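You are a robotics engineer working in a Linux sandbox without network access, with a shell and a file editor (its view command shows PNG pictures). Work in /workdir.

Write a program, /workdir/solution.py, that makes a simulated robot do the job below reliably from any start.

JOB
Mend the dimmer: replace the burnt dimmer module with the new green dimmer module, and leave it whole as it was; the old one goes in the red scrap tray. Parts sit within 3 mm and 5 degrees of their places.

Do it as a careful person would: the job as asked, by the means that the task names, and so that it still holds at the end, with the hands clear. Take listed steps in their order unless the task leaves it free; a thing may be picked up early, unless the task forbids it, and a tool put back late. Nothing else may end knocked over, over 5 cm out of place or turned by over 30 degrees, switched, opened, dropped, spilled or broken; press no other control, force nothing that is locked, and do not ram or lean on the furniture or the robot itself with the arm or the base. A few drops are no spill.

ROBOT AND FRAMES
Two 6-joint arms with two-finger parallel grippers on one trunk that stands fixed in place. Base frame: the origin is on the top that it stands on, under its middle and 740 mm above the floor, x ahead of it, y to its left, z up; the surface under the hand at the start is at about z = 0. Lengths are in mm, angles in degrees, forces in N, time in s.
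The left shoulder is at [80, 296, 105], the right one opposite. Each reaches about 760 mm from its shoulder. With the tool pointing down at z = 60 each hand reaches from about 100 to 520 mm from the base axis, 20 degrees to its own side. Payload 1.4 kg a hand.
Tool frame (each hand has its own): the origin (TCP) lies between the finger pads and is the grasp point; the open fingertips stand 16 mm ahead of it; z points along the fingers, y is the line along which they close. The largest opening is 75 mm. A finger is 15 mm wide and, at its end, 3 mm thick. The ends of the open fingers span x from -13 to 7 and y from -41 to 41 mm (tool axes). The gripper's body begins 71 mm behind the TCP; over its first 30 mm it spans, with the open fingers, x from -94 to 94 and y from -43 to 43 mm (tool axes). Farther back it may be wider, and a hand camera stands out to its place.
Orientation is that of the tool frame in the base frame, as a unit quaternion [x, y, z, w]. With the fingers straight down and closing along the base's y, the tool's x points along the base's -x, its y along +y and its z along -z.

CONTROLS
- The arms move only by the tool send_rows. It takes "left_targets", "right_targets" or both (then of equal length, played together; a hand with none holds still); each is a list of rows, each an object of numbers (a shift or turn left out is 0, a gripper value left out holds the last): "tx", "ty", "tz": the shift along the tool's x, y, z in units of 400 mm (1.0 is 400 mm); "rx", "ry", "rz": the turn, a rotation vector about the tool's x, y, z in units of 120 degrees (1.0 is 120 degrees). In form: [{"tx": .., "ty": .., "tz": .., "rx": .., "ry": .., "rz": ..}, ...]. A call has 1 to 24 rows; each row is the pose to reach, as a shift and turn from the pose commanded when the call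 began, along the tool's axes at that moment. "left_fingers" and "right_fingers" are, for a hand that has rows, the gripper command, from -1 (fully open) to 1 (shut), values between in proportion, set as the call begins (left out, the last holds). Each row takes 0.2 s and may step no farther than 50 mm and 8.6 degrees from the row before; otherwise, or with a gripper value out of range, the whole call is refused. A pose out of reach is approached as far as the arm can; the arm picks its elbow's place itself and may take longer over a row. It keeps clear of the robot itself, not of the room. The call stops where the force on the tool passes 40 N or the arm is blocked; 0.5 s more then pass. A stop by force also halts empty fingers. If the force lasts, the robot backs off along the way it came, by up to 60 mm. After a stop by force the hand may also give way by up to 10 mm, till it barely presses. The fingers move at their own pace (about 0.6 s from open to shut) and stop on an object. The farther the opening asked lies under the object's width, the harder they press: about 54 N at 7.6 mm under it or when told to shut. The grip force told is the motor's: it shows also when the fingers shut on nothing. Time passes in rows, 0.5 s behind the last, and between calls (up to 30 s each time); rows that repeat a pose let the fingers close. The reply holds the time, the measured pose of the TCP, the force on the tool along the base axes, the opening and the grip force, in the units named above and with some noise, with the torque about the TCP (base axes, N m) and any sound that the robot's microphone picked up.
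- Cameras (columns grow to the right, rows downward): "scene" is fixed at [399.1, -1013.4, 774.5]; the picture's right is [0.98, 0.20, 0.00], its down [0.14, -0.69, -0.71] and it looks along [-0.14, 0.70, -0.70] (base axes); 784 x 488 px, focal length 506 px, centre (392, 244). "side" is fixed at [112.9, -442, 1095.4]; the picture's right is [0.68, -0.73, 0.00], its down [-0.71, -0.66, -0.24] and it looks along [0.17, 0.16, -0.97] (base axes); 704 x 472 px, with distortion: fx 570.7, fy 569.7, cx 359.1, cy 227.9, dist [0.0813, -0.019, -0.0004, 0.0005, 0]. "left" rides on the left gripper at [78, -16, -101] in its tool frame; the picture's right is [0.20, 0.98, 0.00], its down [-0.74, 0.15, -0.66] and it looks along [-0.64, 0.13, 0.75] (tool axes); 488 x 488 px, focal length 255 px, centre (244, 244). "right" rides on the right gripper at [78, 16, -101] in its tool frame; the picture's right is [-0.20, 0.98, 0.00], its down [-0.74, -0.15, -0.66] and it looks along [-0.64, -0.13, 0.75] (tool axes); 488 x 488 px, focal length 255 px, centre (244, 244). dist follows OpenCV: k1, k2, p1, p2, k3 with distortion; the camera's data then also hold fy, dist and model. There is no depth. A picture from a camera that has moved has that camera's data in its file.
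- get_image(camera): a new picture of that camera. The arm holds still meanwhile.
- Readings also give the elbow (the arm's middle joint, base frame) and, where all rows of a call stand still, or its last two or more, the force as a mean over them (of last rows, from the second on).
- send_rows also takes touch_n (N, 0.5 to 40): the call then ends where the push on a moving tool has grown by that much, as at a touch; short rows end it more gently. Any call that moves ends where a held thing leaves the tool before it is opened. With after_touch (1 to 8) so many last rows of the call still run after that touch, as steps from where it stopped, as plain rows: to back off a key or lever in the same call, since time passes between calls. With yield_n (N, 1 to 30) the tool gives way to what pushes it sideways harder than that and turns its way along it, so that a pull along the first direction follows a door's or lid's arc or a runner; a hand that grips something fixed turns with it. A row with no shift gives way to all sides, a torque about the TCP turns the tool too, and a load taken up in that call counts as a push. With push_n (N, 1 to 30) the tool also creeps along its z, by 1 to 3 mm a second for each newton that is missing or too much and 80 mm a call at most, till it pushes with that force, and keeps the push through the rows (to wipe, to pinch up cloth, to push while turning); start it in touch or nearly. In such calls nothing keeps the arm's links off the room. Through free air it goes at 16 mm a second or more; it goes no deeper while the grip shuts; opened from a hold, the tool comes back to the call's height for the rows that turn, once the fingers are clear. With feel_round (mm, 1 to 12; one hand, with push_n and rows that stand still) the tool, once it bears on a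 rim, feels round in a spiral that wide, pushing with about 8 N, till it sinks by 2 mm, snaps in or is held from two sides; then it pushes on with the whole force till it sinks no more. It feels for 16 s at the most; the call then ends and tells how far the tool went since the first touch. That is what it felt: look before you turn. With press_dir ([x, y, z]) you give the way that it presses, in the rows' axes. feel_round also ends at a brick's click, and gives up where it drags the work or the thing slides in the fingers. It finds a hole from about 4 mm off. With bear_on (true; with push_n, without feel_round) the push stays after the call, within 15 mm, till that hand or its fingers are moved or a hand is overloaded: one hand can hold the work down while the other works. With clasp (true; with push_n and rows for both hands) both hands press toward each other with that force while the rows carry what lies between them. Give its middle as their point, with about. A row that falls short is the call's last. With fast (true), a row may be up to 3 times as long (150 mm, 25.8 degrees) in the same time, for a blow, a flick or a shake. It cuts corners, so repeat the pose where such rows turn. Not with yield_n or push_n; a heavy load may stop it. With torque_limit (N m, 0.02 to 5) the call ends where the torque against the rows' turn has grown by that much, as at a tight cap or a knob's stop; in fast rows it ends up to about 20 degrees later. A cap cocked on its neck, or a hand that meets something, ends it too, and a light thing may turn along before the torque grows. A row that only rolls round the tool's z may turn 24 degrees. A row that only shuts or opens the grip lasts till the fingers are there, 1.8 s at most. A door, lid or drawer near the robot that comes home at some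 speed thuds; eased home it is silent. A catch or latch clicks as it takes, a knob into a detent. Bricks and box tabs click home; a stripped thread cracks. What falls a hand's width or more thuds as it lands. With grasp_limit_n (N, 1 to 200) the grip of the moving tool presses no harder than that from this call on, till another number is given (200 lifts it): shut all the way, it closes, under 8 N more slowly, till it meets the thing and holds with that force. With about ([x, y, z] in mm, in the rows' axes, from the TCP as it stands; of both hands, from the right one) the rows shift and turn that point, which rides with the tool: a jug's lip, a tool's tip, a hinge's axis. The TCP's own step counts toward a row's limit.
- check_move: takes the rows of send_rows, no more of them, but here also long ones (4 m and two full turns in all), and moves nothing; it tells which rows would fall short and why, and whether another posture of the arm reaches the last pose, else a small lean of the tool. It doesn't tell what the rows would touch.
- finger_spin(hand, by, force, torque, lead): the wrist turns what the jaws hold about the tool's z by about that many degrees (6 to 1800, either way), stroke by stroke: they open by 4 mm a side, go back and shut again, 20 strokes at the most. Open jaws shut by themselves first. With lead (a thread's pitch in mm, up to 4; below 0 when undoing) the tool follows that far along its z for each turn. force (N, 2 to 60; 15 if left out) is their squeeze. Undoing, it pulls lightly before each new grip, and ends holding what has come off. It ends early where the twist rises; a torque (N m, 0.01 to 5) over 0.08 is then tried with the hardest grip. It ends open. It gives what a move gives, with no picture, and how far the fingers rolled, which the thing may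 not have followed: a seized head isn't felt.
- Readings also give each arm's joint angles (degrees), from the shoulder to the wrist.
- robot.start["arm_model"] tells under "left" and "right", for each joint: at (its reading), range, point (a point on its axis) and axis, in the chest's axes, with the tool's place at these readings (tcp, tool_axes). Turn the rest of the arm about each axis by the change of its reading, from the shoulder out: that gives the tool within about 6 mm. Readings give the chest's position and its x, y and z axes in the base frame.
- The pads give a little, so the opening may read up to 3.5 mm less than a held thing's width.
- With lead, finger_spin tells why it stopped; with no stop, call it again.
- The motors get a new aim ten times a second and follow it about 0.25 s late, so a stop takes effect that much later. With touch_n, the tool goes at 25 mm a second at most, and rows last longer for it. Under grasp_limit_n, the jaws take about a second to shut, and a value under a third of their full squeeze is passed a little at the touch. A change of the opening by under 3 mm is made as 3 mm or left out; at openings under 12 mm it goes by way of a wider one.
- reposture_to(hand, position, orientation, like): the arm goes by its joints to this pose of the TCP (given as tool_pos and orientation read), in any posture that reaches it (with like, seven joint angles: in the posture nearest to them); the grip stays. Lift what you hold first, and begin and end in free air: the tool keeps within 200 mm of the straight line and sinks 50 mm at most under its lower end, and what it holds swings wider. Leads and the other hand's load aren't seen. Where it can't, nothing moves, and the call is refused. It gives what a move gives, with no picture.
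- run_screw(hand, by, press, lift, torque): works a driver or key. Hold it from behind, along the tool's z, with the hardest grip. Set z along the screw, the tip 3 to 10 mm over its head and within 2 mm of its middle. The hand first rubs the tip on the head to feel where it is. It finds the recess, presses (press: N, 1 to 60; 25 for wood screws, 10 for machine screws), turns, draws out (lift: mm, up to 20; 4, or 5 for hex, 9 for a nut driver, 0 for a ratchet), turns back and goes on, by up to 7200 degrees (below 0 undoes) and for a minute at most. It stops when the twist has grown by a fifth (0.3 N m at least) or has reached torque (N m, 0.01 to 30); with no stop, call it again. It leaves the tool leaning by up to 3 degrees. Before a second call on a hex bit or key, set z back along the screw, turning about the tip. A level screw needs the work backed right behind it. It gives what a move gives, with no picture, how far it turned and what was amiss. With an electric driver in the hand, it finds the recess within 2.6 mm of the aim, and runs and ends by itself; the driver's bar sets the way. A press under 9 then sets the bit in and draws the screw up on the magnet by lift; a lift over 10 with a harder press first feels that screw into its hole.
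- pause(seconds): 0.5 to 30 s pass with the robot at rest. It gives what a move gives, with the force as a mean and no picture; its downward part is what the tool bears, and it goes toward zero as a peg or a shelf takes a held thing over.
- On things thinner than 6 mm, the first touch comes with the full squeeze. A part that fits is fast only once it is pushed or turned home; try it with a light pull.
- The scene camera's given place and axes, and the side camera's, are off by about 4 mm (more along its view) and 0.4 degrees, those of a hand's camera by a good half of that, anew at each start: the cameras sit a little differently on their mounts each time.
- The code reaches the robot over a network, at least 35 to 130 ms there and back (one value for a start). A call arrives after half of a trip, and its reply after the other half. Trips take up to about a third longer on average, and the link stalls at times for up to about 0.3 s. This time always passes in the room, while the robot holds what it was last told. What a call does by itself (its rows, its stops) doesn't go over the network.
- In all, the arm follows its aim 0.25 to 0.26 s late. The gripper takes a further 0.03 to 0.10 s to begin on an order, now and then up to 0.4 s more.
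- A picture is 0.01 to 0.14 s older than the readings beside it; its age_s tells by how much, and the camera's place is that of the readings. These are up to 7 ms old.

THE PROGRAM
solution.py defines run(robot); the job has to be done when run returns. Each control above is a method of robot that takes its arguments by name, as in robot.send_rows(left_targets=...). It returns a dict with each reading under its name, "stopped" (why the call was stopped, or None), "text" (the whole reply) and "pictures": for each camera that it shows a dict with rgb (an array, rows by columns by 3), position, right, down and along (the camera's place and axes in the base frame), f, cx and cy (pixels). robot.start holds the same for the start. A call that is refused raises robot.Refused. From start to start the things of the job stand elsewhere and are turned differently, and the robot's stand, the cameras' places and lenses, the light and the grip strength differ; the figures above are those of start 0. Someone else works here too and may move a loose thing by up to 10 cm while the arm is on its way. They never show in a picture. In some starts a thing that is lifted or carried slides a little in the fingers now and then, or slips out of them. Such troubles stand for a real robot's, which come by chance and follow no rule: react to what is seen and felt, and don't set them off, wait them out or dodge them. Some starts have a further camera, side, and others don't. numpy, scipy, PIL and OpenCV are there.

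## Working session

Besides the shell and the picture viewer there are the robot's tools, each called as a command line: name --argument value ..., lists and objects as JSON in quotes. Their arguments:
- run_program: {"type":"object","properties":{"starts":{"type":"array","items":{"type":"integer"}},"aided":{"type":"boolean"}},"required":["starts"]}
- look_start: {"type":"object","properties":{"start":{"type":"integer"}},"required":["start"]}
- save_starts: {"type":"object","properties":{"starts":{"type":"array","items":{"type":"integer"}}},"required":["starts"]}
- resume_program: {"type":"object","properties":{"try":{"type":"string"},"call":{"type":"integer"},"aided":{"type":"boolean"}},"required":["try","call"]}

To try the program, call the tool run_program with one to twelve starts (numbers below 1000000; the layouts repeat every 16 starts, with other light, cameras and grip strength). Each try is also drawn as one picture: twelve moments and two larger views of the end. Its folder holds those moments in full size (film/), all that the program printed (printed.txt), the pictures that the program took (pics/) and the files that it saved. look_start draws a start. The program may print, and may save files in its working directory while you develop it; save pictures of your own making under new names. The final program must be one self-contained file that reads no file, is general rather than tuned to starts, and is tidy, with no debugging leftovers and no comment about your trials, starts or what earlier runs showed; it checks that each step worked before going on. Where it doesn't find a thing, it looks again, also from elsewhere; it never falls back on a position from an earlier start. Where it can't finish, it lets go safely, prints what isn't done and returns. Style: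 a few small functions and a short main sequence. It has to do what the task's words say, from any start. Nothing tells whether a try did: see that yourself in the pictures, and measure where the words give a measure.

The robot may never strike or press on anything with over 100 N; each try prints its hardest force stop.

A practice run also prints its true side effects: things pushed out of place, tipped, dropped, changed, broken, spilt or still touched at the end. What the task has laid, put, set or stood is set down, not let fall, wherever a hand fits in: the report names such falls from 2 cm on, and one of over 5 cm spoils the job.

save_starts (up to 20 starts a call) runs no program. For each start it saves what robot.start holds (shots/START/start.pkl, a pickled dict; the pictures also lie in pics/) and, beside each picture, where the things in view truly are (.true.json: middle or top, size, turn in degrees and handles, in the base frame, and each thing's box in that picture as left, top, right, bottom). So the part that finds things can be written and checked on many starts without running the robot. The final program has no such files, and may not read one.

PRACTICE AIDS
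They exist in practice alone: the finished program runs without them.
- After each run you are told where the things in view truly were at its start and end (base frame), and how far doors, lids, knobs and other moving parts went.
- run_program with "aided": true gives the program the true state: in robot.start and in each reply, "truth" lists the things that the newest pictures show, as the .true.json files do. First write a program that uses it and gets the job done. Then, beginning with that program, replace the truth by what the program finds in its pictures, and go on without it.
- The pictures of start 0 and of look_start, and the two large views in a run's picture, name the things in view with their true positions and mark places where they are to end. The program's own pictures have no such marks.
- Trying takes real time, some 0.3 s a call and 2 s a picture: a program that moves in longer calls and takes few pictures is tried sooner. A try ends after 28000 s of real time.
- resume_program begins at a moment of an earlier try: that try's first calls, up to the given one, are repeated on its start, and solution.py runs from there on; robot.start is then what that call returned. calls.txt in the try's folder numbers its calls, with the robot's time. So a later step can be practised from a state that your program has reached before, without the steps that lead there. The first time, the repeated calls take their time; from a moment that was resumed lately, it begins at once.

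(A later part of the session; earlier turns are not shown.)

View /workdir/v/scenes0.png

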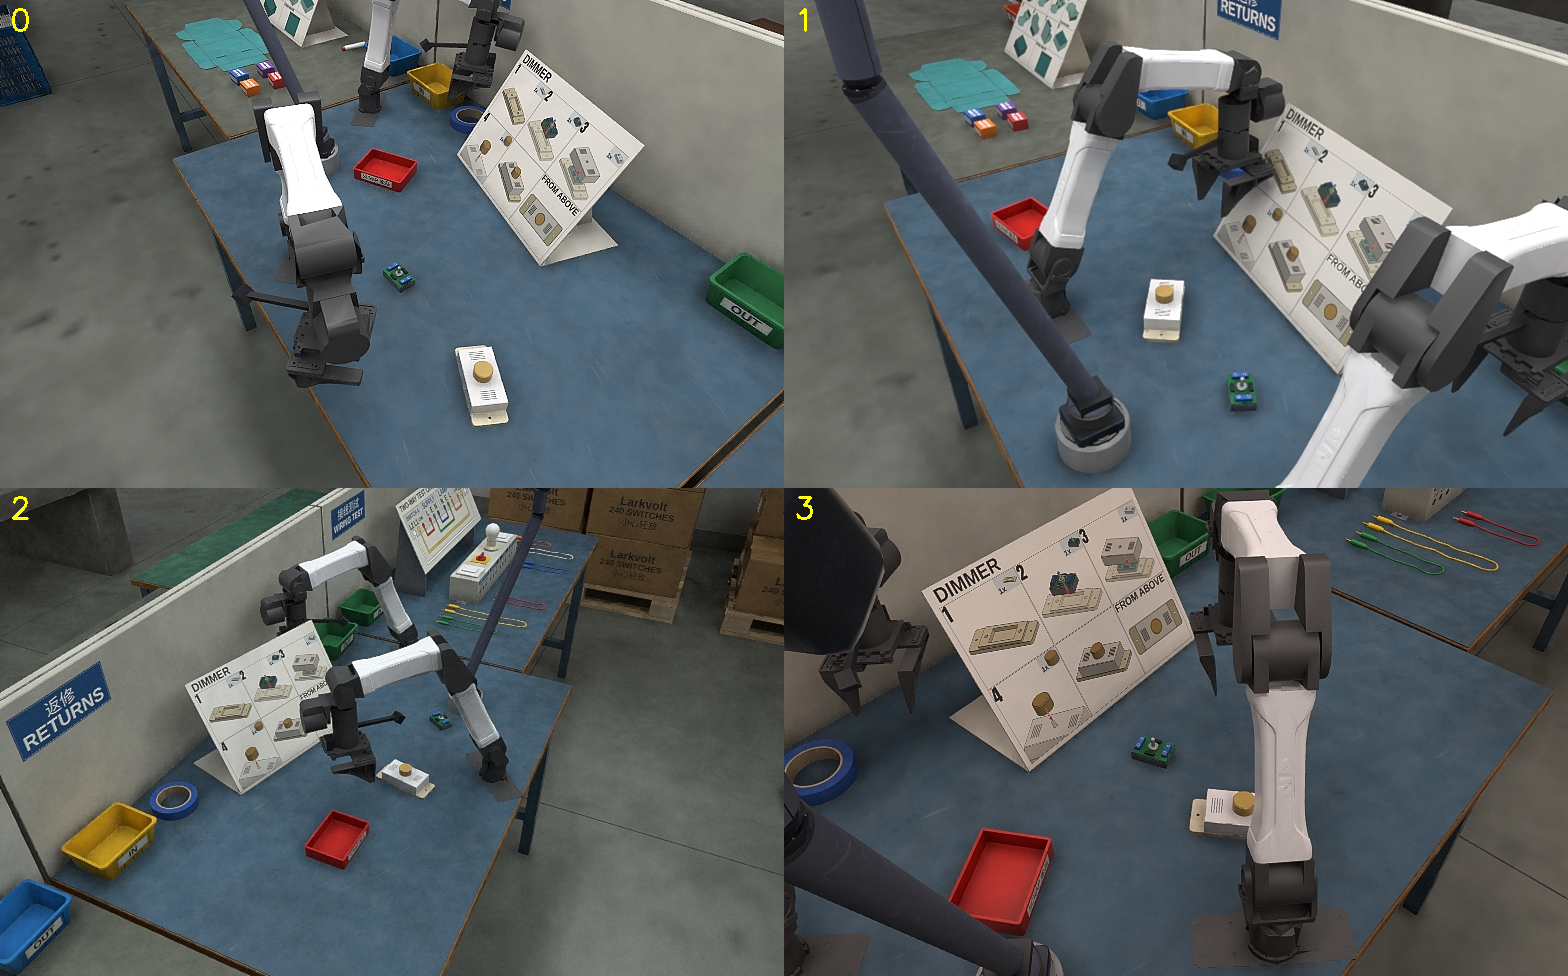

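View /workdir/v/scenes1.png

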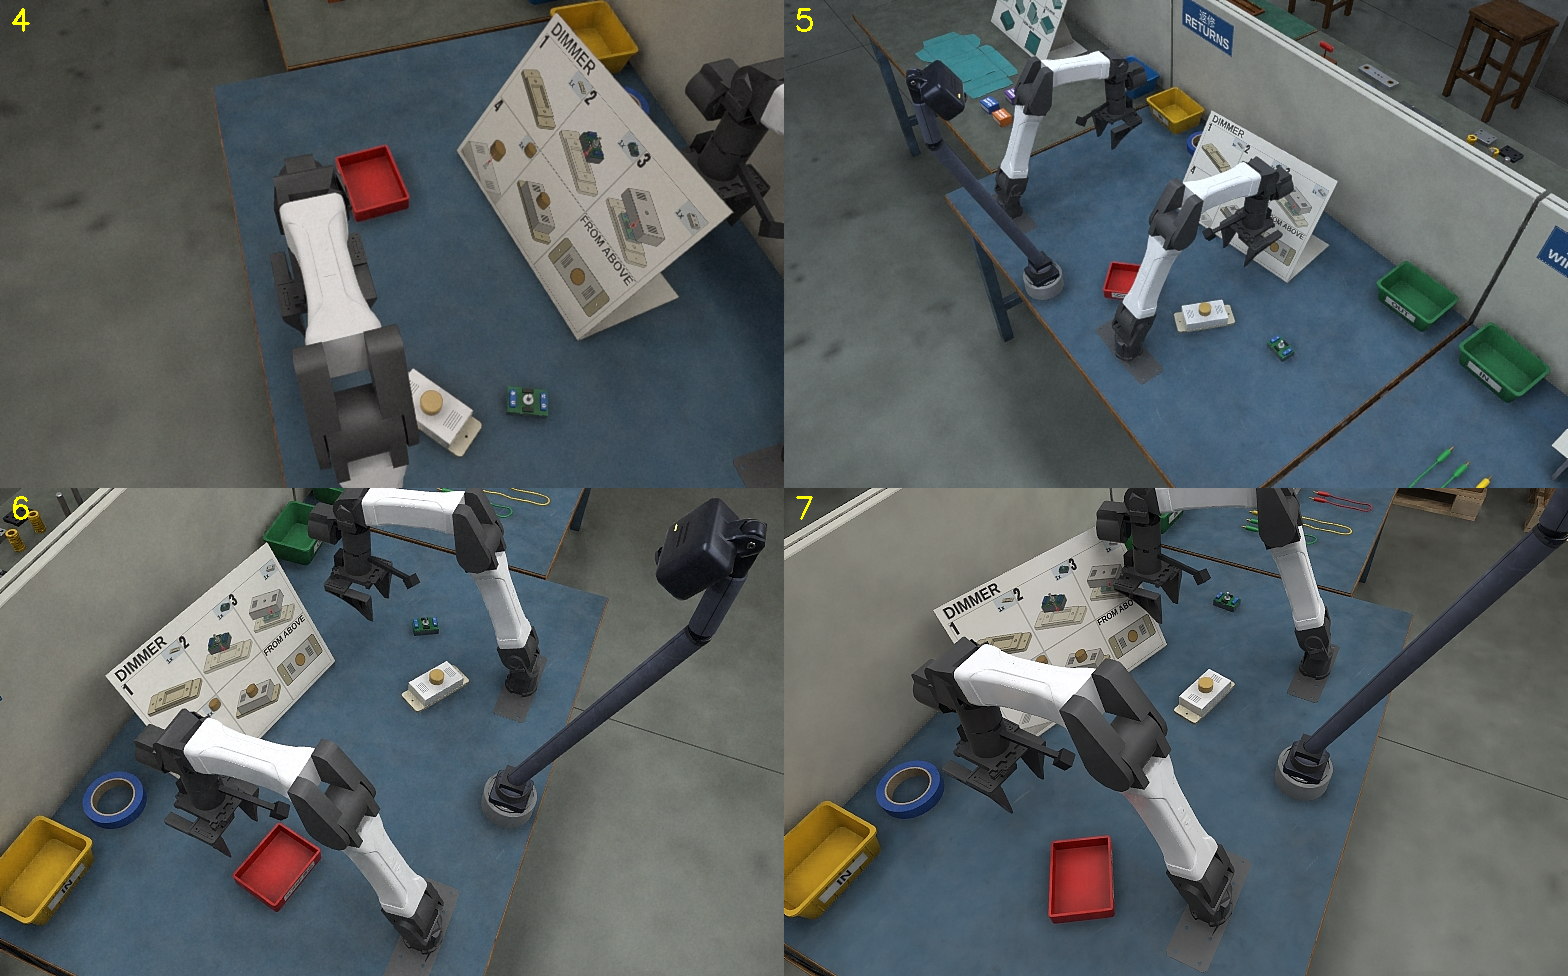

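View /workdir/v/scenes2.png

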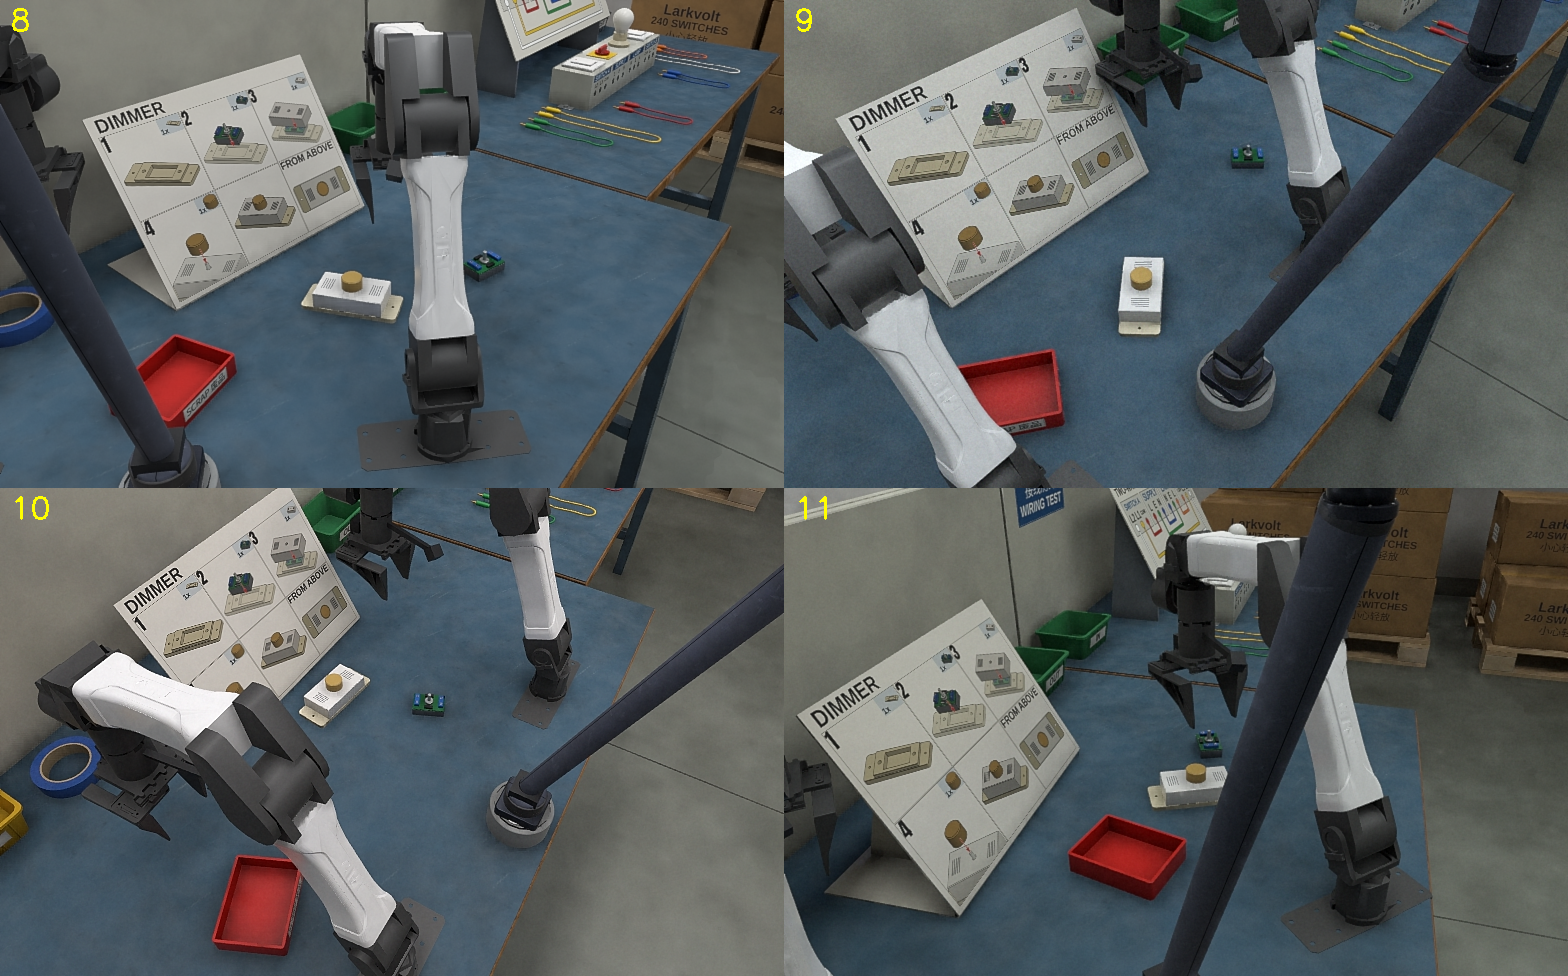

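View /workdir/v/scenes3.png

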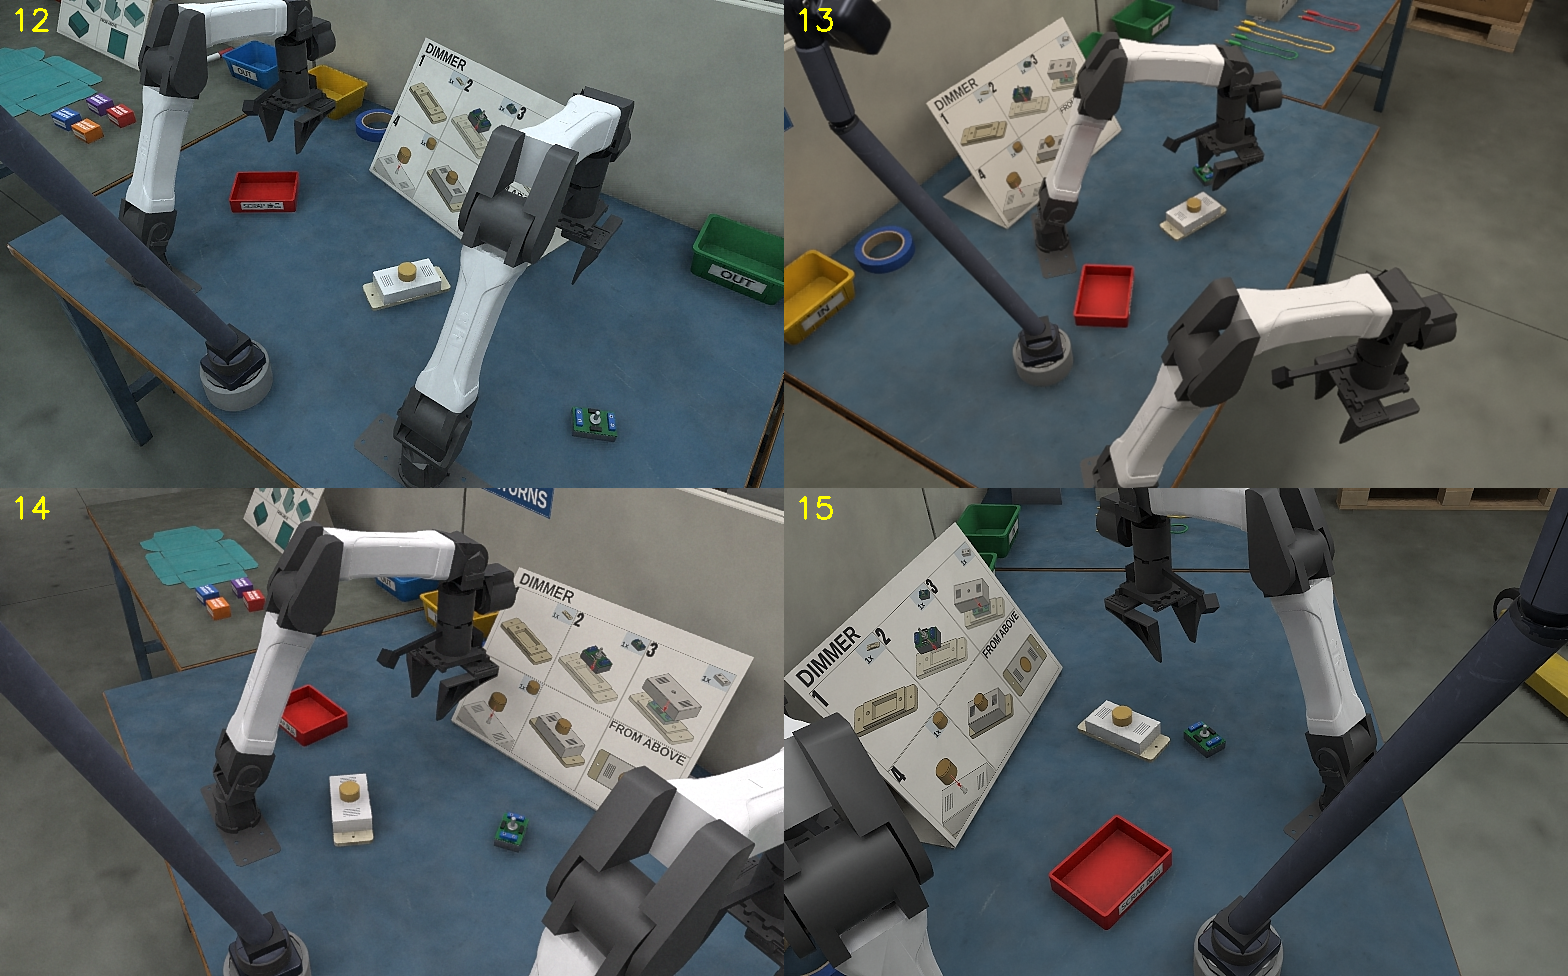

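View /workdir/v/leaf.png

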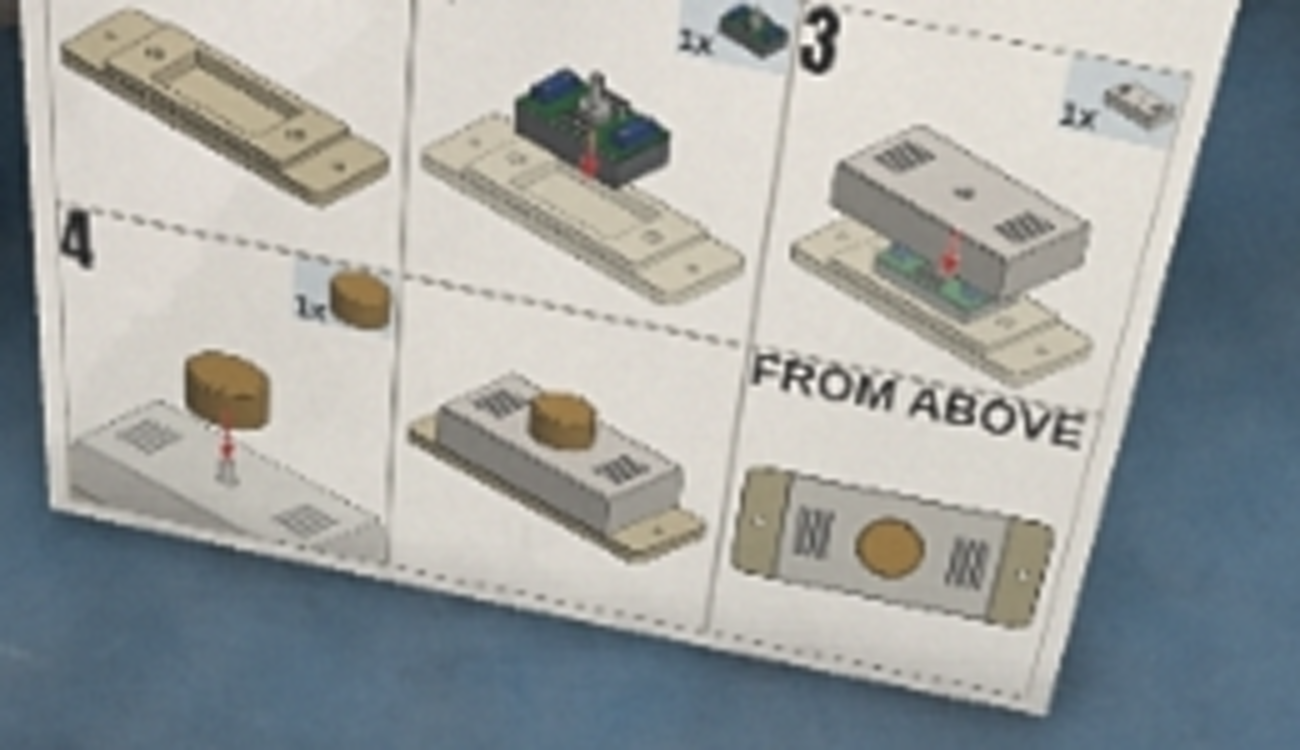

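```bash
cd /workdir; python3 -c "
import pickle,cv2,json
import numpy as np
def crop(s,cam,name,pad=12,size=380):
    d=pickle.load(open(f'shots/{s}/start.pkl','rb'))
    im=d['pictures'][cam]['rgb'][:,:,::-1]
    for t in json.load(open(f'shots/{s}/pics/000_{cam}.true.json'))['things']:
        if t['name']==name and 'box' in t:
            l,tp,r,b=t['box']; c=((l+r)//2,(tp+b)//2); h=max(r-l,b-tp)//2+pad
            p=cv2.getRectSubPix(np.ascontiguousarray(im),(2*h,2*h),c)
            return cv2.resize(p,(size,size),interpolation=cv2.INTER_CUBIC),max(r-l,b-tp)
    return None,0
for nm,out in (('green dimmer module','mod'),('dimmer base','base')):
    L=[]
    for s in range(16):
        for cam in ('scene','left','right','side'):
            p,w=crop(s,cam,nm,5)
            if p is not None:
                cv2.putText(p,f'{s} {cam}',(5,20),0,.7,(0,255,255),2); L.append((w,p))
    L.sort(key=lambda a:-a[0])
    P=[p for w,p in L[:12]]
    cv2.imwrite(f'v/{out}.png',np.vstack([np.hstack(P[i:i+4]) for i in (0,4,8)]))
d=pickle.load(open(f'shots/8/start.pkl','rb'))
im=d['pictures']['scene']['rgb'][:,:,::-1]
cv2.imwrite('v/leaf.png',cv2.resize(im[50:310,80:370],None,fx=4,fy=4,interpolation=cv2.INTER_CUBIC))
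"
```

```text
(no output)
```

View /workdir/v/mod.png

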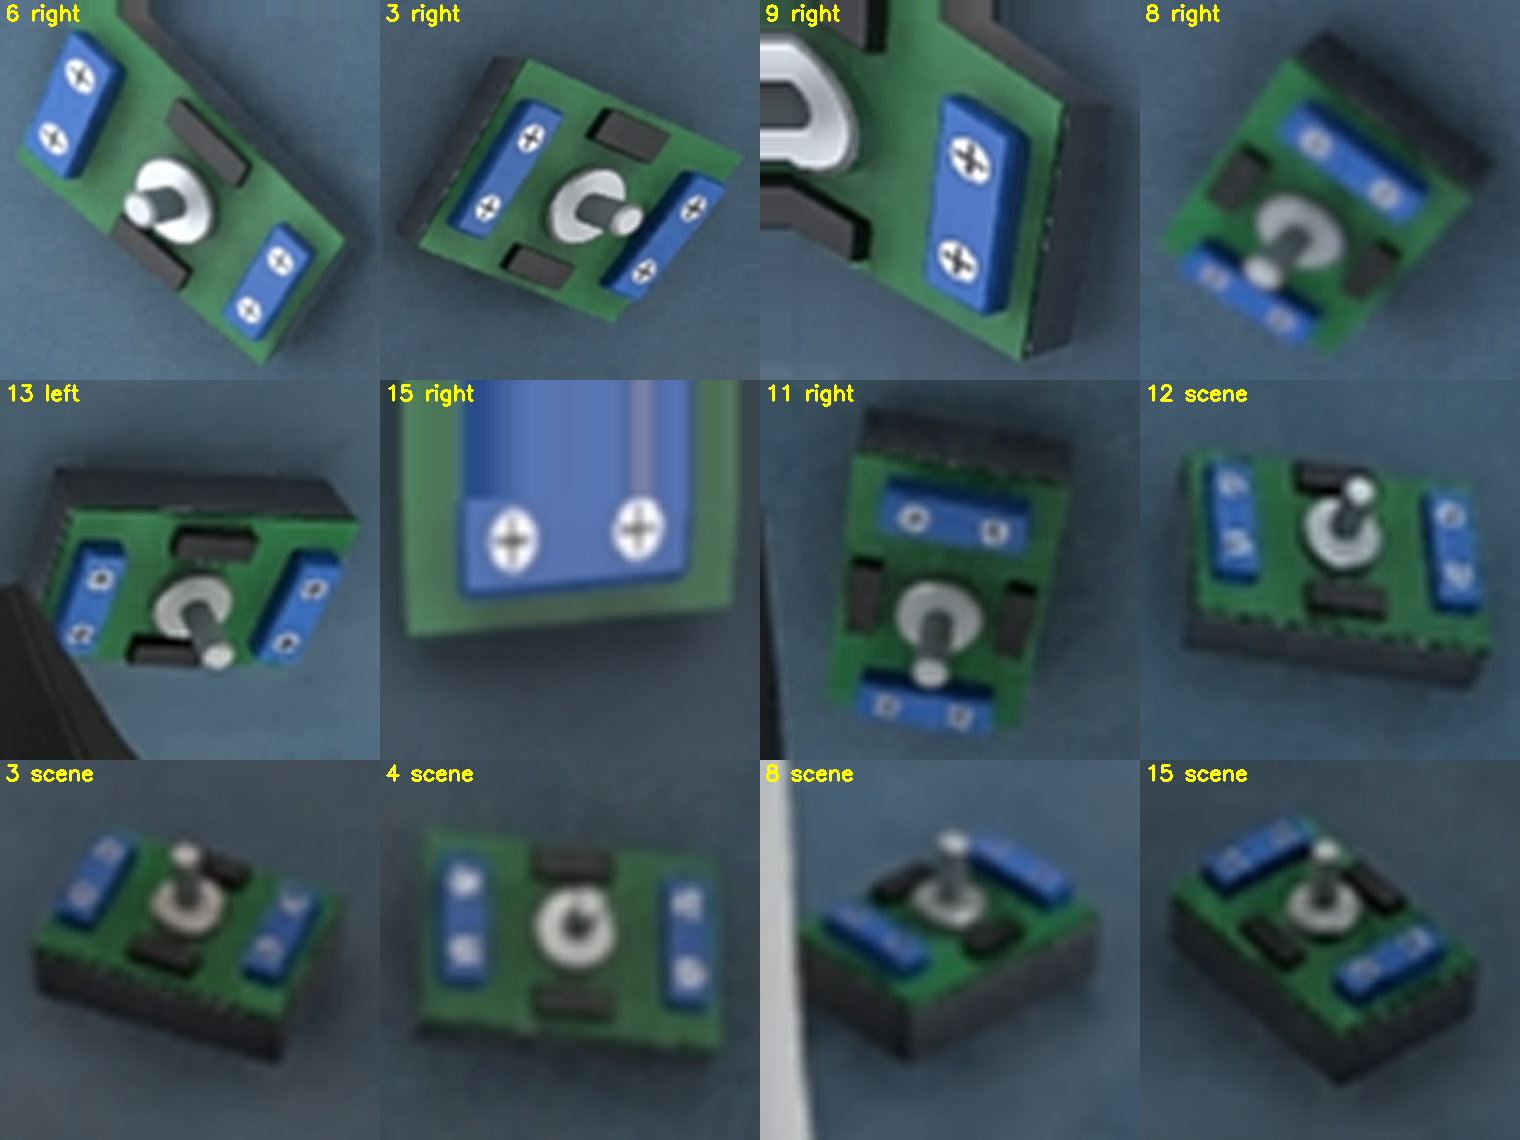

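View /workdir/v/base.png

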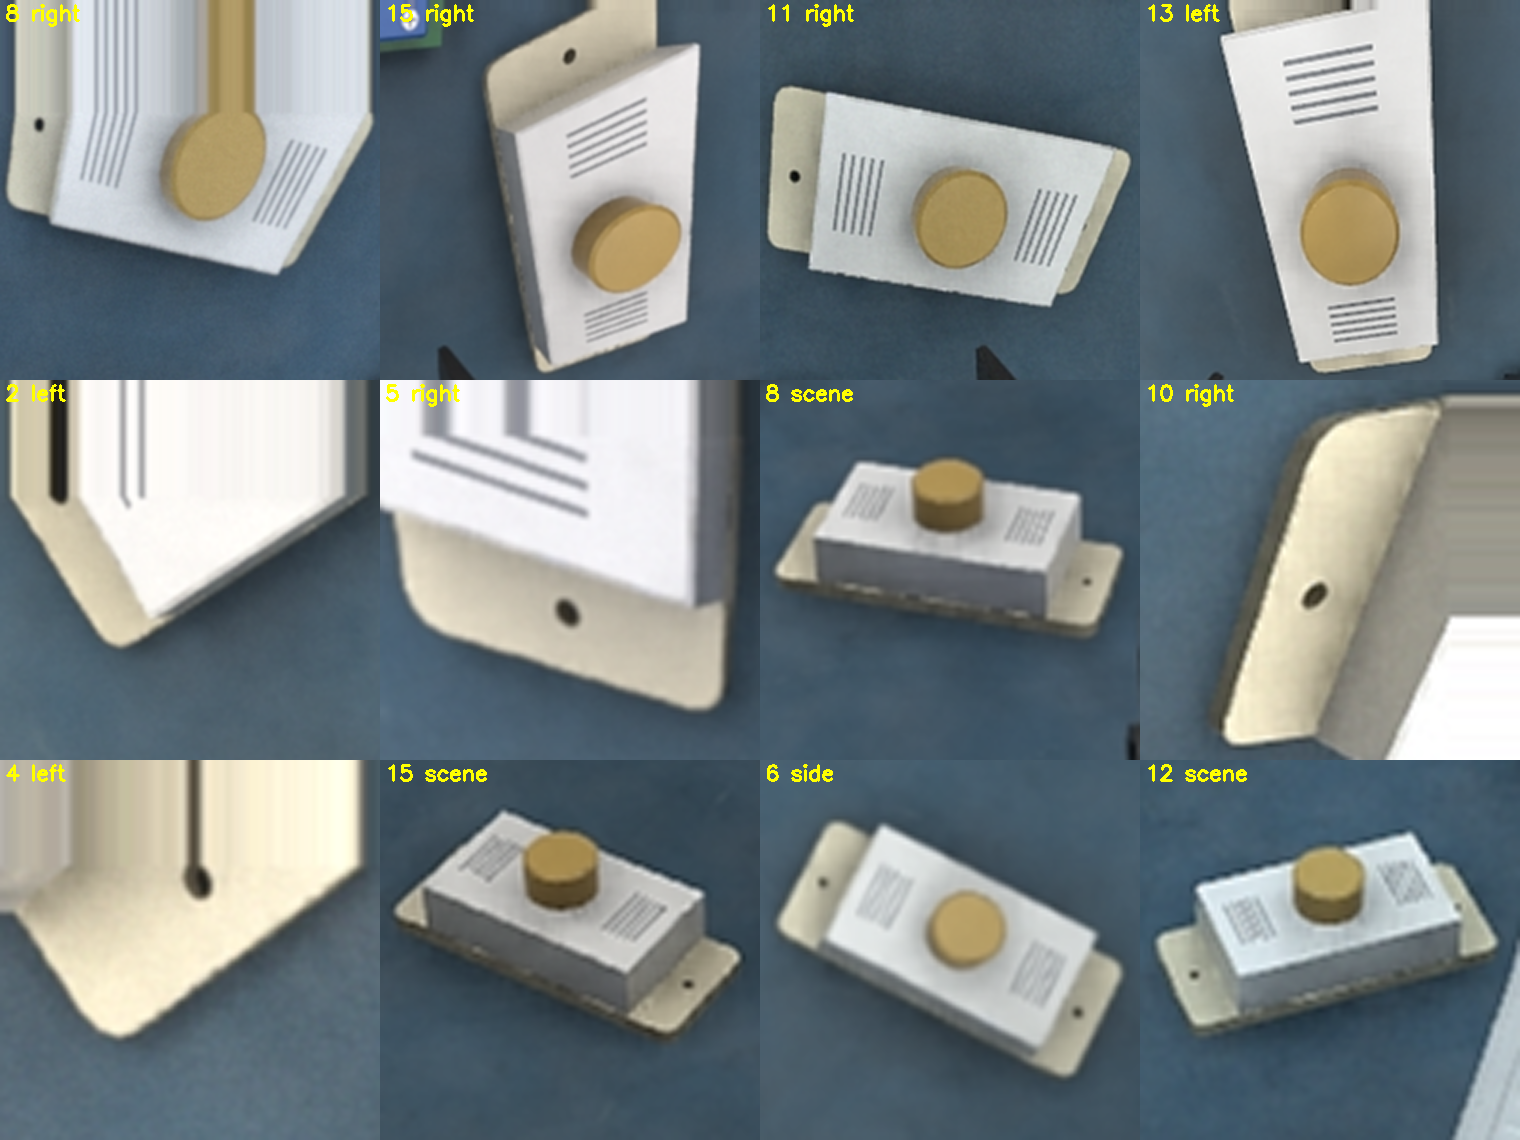

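```bash
mkdir -p /workdir/dev; cd /workdir; cat > dev/xlib.py <<'EOF'
import numpy as np, cv2, pickle
from scipy.spatial.transform import Rotation as Rot
np.set_printoptions(precision=2, suppress=True, linewidth=160)

def down(yaw):
    return Rot.from_euler('z', yaw, degrees=True).as_matrix() @ np.diag([-1., 1, -1])

class X:
    def __init__(s, robot):
        s.r = robot; s.last = robot.start; s.log = []
    def pose(s, h):
        return np.array(s.last[h+'_tool_pos'], float), Rot.from_quat(s.last[h+'_orientation']).as_matrix()
    def keep(s, rep, h, tag=''):
        s.last = rep
        p, R = s.pose(h)
        print(tag, 't', rep['clock'], 'p', p, 'eul', Rot.from_matrix(R @ np.diag([-1., 1, -1])).as_euler('xyz', degrees=True), 'F', rep[h+'_force'], 'w', rep[h+'_gripper_width'], rep[h+'_gripper_force'], 'stop', rep['stopped'], list(rep.get('pictures', {})))
        extra = [l for l in rep['text'].split('\n') if not l.startswith(('left_', 'right_', 'clock', 'chest'))]
        if extra: print('    ', extra)
        return rep
    def rel(s, h, dp, dr=(0, 0, 0), step=30, n=None, fingers=None, hold=0, tag='', **kw):
        p, R = s.pose(h)
        t = R.T @ np.array(dp, float); w = R.T @ np.array(dr, float)
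        n = n or int(max(1, np.ceil(np.linalg.norm(t)/step), np.ceil(np.linalg.norm(w)/7)))
        rows = [dict(zip(('tx', 'ty', 'tz', 'rx', 'ry', 'rz'), map(float, np.r_[t/400, w/120]*k/n))) for k in range(1, n+1)]
        rows += [rows[-1]]*hold
        a = {h+'_targets': rows}
        if fingers is not None: a[h+'_fingers'] = fingers
        return s.keep(s.r.send_rows(**a, **kw), h, tag)
    def go(s, h, P, Rt=None, it=1, **kw):
        for i in range(it):
            p, R = s.pose(h)
            dr = np.zeros(3) if Rt is None else np.degrees(Rot.from_matrix(Rt @ R.T).as_rotvec())
            rep = s.rel(h, np.array(P)-p, dr, **kw)
        return rep
    def pic(s, cam, name):
        rep = s.r.get_image(camera=cam)
        s.last = {**s.last, **rep}
        pickle.dump({k: v for k, v in rep.items()}, open(name+'.pkl', 'wb'))
        return rep
    def truth(s):
        t = s.last.get('truth')
        t = t['things'] if isinstance(t, dict) else t
        for a in t:
            if 'dimmer' in a['name']: print('      ', a['name'], a.get('centre'), a.get('size'), a.get('yaw'), a.get('tilt'), a.get('foot_top_z'))
EOF
cat > dev/e1.py <<'EOF'
def run(robot):
    x = X(robot); h = 'right'
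    print(robot.start['truth'])
    print([a for a in dir(robot) if not a.startswith('_')])
    R = down(-112+180-90)
    x.go(h, [337, -217, 140], down(0), it=2)
    print(x.last.keys()); print(x.last['text'])
    x.pic(h, 'a0'); print(x.last['text'])
    x.go(h, [337, -217, 120], down(68), it=2)
    x.pic(h, 'a1')
    x.go(h, [337, -217, 80], down(68), it=3)
    x.pic(h, 'a2'); x.truth()
    x.pic('scene', 'a3'); x.pic('side', 'a4')
EOF
cat dev/xlib.py dev/e1.py > solution.py
```

```text
(no output)
```

run_program --starts '[8]' --aided true

```text
start 8: the program ran to its end; ended at 9 s after 12 calls; force stops 0; side effects: none; picture: runs/002_start8/film.png
truly, at the start (base frame, mm): dimmer base middle [337.0, -217.0, 6.0], turned -112.0 degrees; green dimmer module middle [398.0, -437.0, 20.0], turned 120.0 degrees; dimmer cover middle [337.0, -217.0, 21.0], turned -112.0 degrees; dimmer knob middle [337.0, -217.0, 43.0], turned -112.0 degrees; red scrap tray top [183.0, 23.0, 4.0], turned -32.0 degrees; masking tape middle [359.0, 274.0, 13.0], turned 39.0 degrees; bench bin middle [246.0, 416.0, 30.0], turned -47.0 degrees; leaflet middle [567.0, -46.0, 133.0], turned -48.0 degrees; scrap tray middle [183.0, 23.0, 15.0], turned -32.0 degrees
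truly, at the end (base frame, mm): dimmer base middle [337.0, -217.0, 6.0], turned -112.0 degrees; green dimmer module middle [398.0, -437.0, 20.0], turned 120.0 degrees; dimmer cover middle [337.0, -217.0, 21.0], turned -112.0 degrees; dimmer knob middle [337.0, -217.0, 43.0], turned -112.0 degrees; red scrap tray top [183.0, 23.0, 4.0], turned -32.0 degrees; masking tape middle [359.0, 274.0, 13.0], turned 39.0 degrees; bench bin middle [246.0, 416.0, 30.0], turned -47.0 degrees; leaflet middle [567.0, -46.0, 133.0], turned -48.0 degrees; scrap tray middle [183.0, 23.0, 15.0], turned -32.0 degrees
 0.0 stop None []
     ["right joints allow a turn about the tool's z of: [100.0, -140.0]"]
dict_keys(['stopped', 'text', 'clock', 'left_tool_pos', 'left_orientation', 'left_force', 'left_torque', 'left_gripper_width', 'left_gripper_force', 'left_joint angles', 'left_elbow', 'right_tool_pos', 'right_orientation', 'right_force', 'right_torque', 'right_gripper_width', 'right_gripper_force', 'right_joint angles', 'right_elbow', "right joints allow a turn about the tool's z of", 'chest position', 'chest axes', 'truth', 'pictures'])
clock: 2.2
left_tool_pos: [385.1, 220.8, 139.0]
left_orientation: [0.002, 1.0, -0.004, -0.012]
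left_force: [-0.5, 0.1, -0.4]
left_torque: [0.01, 0.03, -0.01]
left_gripper_width: 75.0
left_gripper_force: 0.3
left_joint angles: [11.8, 25.4, 0.0, 70.4, 85.5, 89.3, 11.7]
left_elbow: [190.2, 272.8, 343.9]
right_tool_pos: [337.2, -216.1, 139.0]
right_orientation: [0.003, 1.0, -0.002, -0.001]
right_force: [2.7, 1.1, 0.9]
right_torque: [0.02, 0.04, 0.02]
right_gripper_width: 75.0
right_gripper_force: 0.0
right_joint angles: [14.6, 13.3, 0.0, 86.5, 80.3, 90.1, 15.1]
right_elbow: [138.2, -280.0, 362.0]
right joints allow a turn about the tool's z of: [100.0, -140.0]
chest position: [-0.1, -0.1, 104.8]
chest axes: [[1.0, 0.0, 0.0], [0.0, 1.0, 0.0], [0.0, 0.0, 1.0]]
taken
 t 4.8 p [ 336.7 -217.   121.6] eul [-0.35  0.1  67.51] F [-0.3, 0.2, 0.5] w 75.0 0.1 stop None []
     ["right joints allow a turn about the tool's z of: [170.0, -70.0]"]
 t 5.6 p [ 337.8 -217.5  121. ] eul [-0.41  0.   68.08] F [1.3, 0.2, 0.5] w 75.0 0.0 stop None []
     ["right joints allow a turn about the tool's z of: [170.0, -70.0]"]
 t 6.7 p [ 337.7 -216.5   85.3] eul [-0.96 -0.6  68.24] F [0.0, -0.4, 2.4] w 75.0 0.1 stop None []
     ["right joints allow a turn about the tool's z of: [170.0, -70.0]"]
 t 7.5 p [ 336.4 -218.    79.5] eul [-0.13  0.22 68.24] F [-0.2, -0.1, 1.1] w 75.0 0.1 stop None []
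     ["right joints allow a turn about the tool's z of: [170.0, -70.0]"]
 t 8.3 p [ 335.6 -217.    78.4] eul [ 0.48  0.09 68.08] F [-1.2, -0.6, 0.4] w 75.0 0.0 stop None []
     ["right joints allow a turn about the tool's z of: [170.0, -70.0]"]
       dimmer base [337.0, -217.0, 6.0] [146.0, 59.0, 12.0] -112.0 0 [0.0, 12.0]
       green dimmer module [398.0, -437.0, 20.0] [58.0, 38.0, 39.0] 120.0 0 [0.0, 39.0]
       dimmer cover [337.0, -217.0, 21.0] [105.0, 59.0, 25.0] -112.0 0 [8.0, 33.0]
       dimmer knob [337.0, -217.0, 43.0] [32.0, 32.0, 18.0] -112.0 0 [34.0, 52.0]
```

```bash
cd /workdir; ls -R runs/002_start8 | head -50; cat runs/002_start8/printed.txt | cut -c1-400 | head -20; cat runs/002_start8/calls.txt | cut -c1-200
```

```text
runs/002_start8:
a0.pkl
a1.pkl
a2.pkl
a3.pkl
a4.pkl
calls.txt
film
film.png
pics
printed.txt
solution.py

runs/002_start8/film:
00_0s.png
01_0s.png
02_6s.png
03_6s.png
04_6s.png
05_6s.png
06_8s.png
07_8s.png
08_8s.png
09_8s.png
10_9s.png
11_9s.png

runs/002_start8/pics:
000_left.json
000_left.png
000_right.json
000_right.png
000_scene.json
000_scene.png
000_side.json
000_side.png
003_right.json
003_right.png
007_right.json
007_right.png
011_right.json
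011_right.png
012_scene.json
012_scene.png
013_side.json
013_side.png
[{'name': 'dimmer base', 'centre': [337.0, -217.0, 6.0], 'size': [146.0, 59.0, 12.0], 'yaw': -112.0, 'tilt': 0, 'foot_top_z': [0.0, 12.0]}, {'name': 'green dimmer module', 'centre': [398.0, -437.0, 20.0], 'size': [58.0, 38.0, 39.0], 'yaw': 120.0, 'tilt': 0, 'foot_top_z': [0.0, 39.0]}, {'name': 'dimmer cover', 'centre': [337.0, -217.0, 21.0], 'size': [105.0, 59.0, 25.0], 'yaw': -112.0, 'tilt': 0, '
['Refused', 'start']
 t 1.4 p [ 337.6 -217.9  138.2] eul [0.46 0.92 0.23] F [2.4, 0.1, 0.4] w 75.0 0.1 stop None []
     ["right joints allow a turn about the tool's z of: [100.0, -140.0]"]
 t 2.2 p [ 337.2 -216.1  139. ] eul [-0.23  0.11 -0.34] F [2.7, 1.1, 0.9] w 75.0 0.0 stop None []
     ["right joints allow a turn about the tool's z of: [100.0, -140.0]"]
dict_keys(['stopped', 'text', 'clock', 'left_tool_pos', 'left_orientation', 'left_force', 'left_torque', 'left_gripper_width', 'left_gripper_force', 'left_joint angles', 'left_elbow', 'right_tool_pos', 'right_orientation', 'right_force', 'right_torque', 'right_gripper_width', 'right_gripper_force', 'right_joint angles', 'right_elbow', "right joints allow a turn about the tool's z of", 'chest posit
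clock: 2.2
left_tool_pos: [385.1, 220.8, 139.0]
left_orientation: [0.002, 1.0, -0.004, -0.012]
left_force: [-0.5, 0.1, -0.4]
left_torque: [0.01, 0.03, -0.01]
left_gripper_width: 75.0
left_gripper_force: 0.3
left_joint angles: [11.8, 25.4, 0.0, 70.4, 85.5, 89.3, 11.7]
left_elbow: [190.2, 272.8, 343.9]
right_tool_pos: [337.2, -216.1, 139.0]
right_orientation: [0.003, 1.0, -0.002, -0.001]
right_force: [2.7, 1.1, 0.9]
right_torque: [0.02, 0.04, 0.02]
1 1.4 s send_rows
2 2.2 s send_rows
3 2.2 s get_image
4 4.8 s send_rows
5 5.6 s send_rows
6 5.7 s get_image
7 6.7 s send_rows
8 7.5 s send_rows
9 8.3 s send_rows
10 8.3 s get_image
11 8.4 s get_image
12 8.5 s get_image
```

```bash
cd /workdir; cat > dev/mont.py <<'EOF'
import sys, cv2, numpy as np, glob, os
# usage: mont.py out cols scale files...
out, cols, sc = sys.argv[1], int(sys.argv[2]), float(sys.argv[3])
ims=[]
for f in sys.argv[4:]:
    im=cv2.imread(f)
    im=cv2.resize(im,None,fx=sc*488/im.shape[0],fy=sc*488/im.shape[0],interpolation=cv2.INTER_CUBIC)
    cv2.putText(im,os.path.basename(f)[:-4],(5,18),0,.6,(0,255,255),2); ims.append(im)
W=max(i.shape[1] for i in ims);H=max(i.shape[0] for i in ims)
ims=[cv2.copyMakeBorder(i,0,H-i.shape[0],0,W-i.shape[1],0) for i in ims]
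while len(ims)%cols: ims.append(np.zeros_like(ims[0]))
cv2.imwrite(out,np.vstack([np.hstack(ims[i:i+cols]) for i in range(0,len(ims),cols)]))
EOF
python3 dev/mont.py v/m.png 3 1 runs/002_start8/pics/0{03,07,11}_right.png
```

```text
(no output)
```

View /workdir/v/m.png

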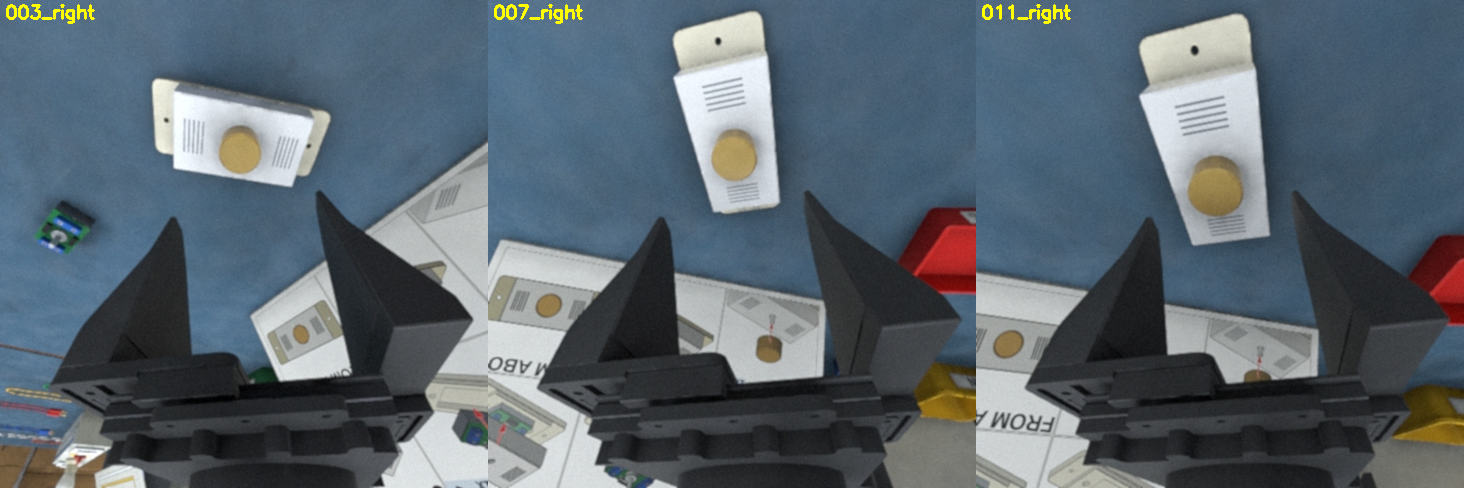

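```bash
cd /workdir; cat > dev/t1.py <<'EOF'
import pickle, cv2, numpy as np, sys
from scipy.spatial.transform import Rotation as Rot
np.set_printoptions(precision=2, suppress=True, linewidth=160)
def proj(p,P):
    d=P-p['position']; z=d@p['along']
    return np.c_[p['cx']+p['f']*(d@p['right'])/z, p['cy']+p['f']*(d@p['down'])/z]
out=[]
for n in ('a0','a1','a2'):
    rep=pickle.load(open(f'runs/002_start8/{n}.pkl','rb')); p=rep['pictures']['right']
    R=Rot.from_euler('z',-112,degrees=True).as_matrix(); c=np.array([337,-217,0])
    im=cv2.resize(p['rgb'][:,:,::-1],None,fx=3,fy=3,interpolation=cv2.INTER_CUBIC)
    for (a,b,z) in ((52.5,29.5,33),(73,29.5,8)):
        P=np.array([[a,b,z],[-a,b,z],[-a,-b,z],[a,-b,z]])@R.T+c
        cv2.polylines(im,[np.int32(proj(p,P)*3)],True,(0,0,255),1)
    out.append(im[0:800,400:1000])
    T=Rot.from_quat(rep['right_orientation']).as_matrix()
    print(T.T@(p['position']-rep['right_tool_pos']), T.T@p['right'],T.T@p['down'],T.T@p['along'],p['f'])
cv2.imwrite('v/m.png',np.hstack(out))
EOF
python3 dev/t1.py
```

```text
Traceback (most recent call last):
  File "/workdir/dev/t1.py", line 16, in <module>
    T=Rot.from_quat(rep['right_orientation']).as_matrix()
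                    ~~~^^^^^^^^^^^^^^^^^^^^^
KeyError: 'right_orientation'
```

View /workdir/v/m.png

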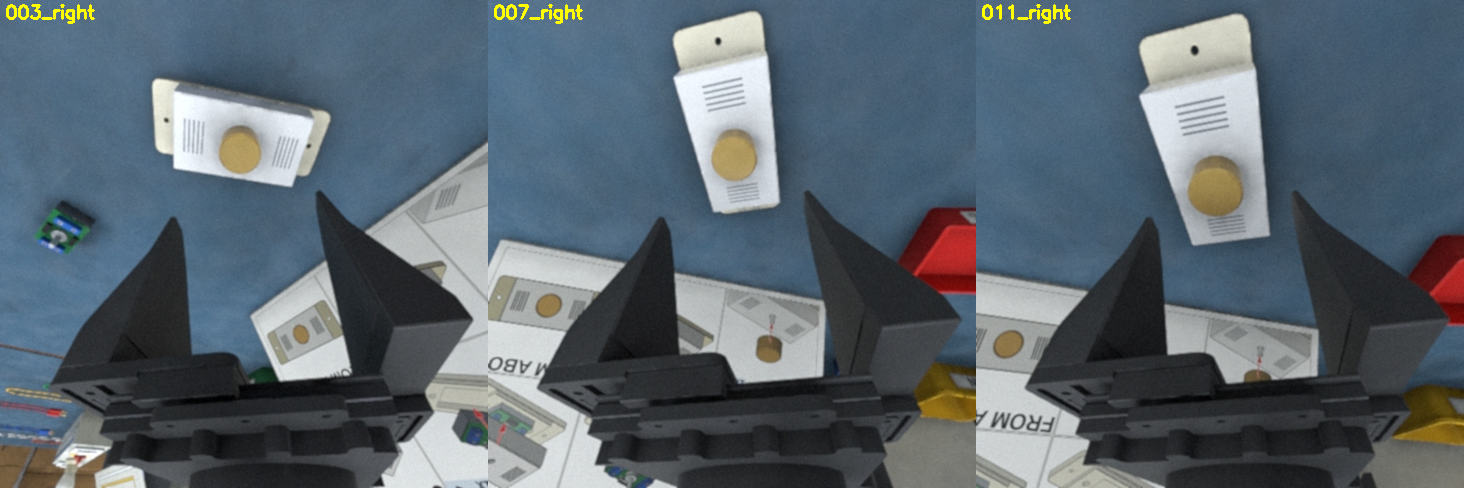

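```bash
cd /workdir; sed -i "s/pickle.dump({k: v for k, v in rep.items()}/pickle.dump(s.last/" dev/xlib.py; sed -i "s/    T=Rot.from_quat.*/    print(rep.keys(), {k:v for k,v in p.items() if k!='rgb'})/; /print(T.T@/d" dev/t1.py; python3 dev/t1.py
python3 -c "
import pickle, numpy as np
from scipy.spatial.transform import Rotation as Rot
np.set_printoptions(precision=3, suppress=True, linewidth=160)
for s in (0,1,2,3,8):
    rep=pickle.load(open(f'shots/{s}/start.pkl','rb'))
    for h in ('left','right'):
        p=rep['pictures'][h];T=Rot.from_quat(rep[h+'_orientation']).as_matrix()
        print(h,T.T@(p['position']-rep[h+'_tool_pos']), T.T@p['right'],T.T@p['down'],T.T@p['along'],p['f'])
"
```

```text
dict_keys(['stopped', 'text', 'taken', 'truth', 'pictures']) {'position': array([ 259.7, -198.6,  239.7]), 'right': array([ 0.21,  0.98, -0.  ]), 'down': array([ 0.74, -0.16,  0.66]), 'along': array([ 0.64, -0.14, -0.76]), 'f': 254.8, 'cx': 244.0, 'cy': 244.0, 'age_s': 0.02}
dict_keys(['stopped', 'text', 'taken', 'truth', 'pictures']) {'position': array([ 293.4, -283.1,  221.4]), 'right': array([-0.83,  0.55, -0.01]), 'down': array([0.41, 0.63, 0.66]), 'along': array([ 0.37,  0.54, -0.75]), 'f': 254.8, 'cx': 244.0, 'cy': 244.0, 'age_s': 0.03}
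dict_keys(['stopped', 'text', 'taken', 'truth', 'pictures']) {'position': array([ 292.2, -282.7,  179. ]), 'right': array([-0.83,  0.55,  0.01]), 'down': array([0.42, 0.63, 0.65]), 'along': array([ 0.36,  0.55, -0.76]), 'f': 254.8, 'cx': 244.0, 'cy': 244.0, 'age_s': 0.037}
left [  77.532  -17.019 -100.641] [ 0.203  0.979 -0.001] [-0.739  0.153 -0.656] [-0.642  0.134  0.755] 254.8
right [  78.601   16.124 -100.569] [-0.202  0.979  0.001] [-0.739 -0.152 -0.656] [-0.643 -0.133  0.755] 254.8
left [  78.215  -16.915 -100.673] [ 0.204  0.979 -0.001] [-0.738  0.153 -0.657] [-0.643  0.135  0.754] 254.8
right [  78.733   16.619 -100.317] [-0.203  0.979 -0.001] [-0.738 -0.153 -0.657] [-0.644 -0.133  0.754] 254.8
left [  77.138  -15.659 -100.605] [ 0.203  0.979 -0.001] [-0.739  0.152 -0.656] [-0.643  0.135  0.754] 254.8
right [  78.058   15.613 -100.35 ] [-0.204  0.979 -0.003] [-0.738 -0.155 -0.657] [-0.644 -0.132  0.754] 254.8
left [  77.447  -15.621 -100.887] [0.204 0.979 0.002] [-0.738  0.155 -0.657] [-0.643  0.133  0.754] 254.8
right [  77.511   15.649 -100.45 ] [-0.203  0.979  0.001] [-0.738 -0.153 -0.657] [-0.643 -0.134  0.754] 254.8
left [  78.786  -16.026 -101.014] [ 0.204  0.979 -0.   ] [-0.739  0.154 -0.656] [-0.642  0.134  0.755] 254.8
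right [  77.502   16.765 -100.693] [-0.204  0.979 -0.   ] [-0.74  -0.154 -0.655] [-0.641 -0.133  0.756] 254.8
```

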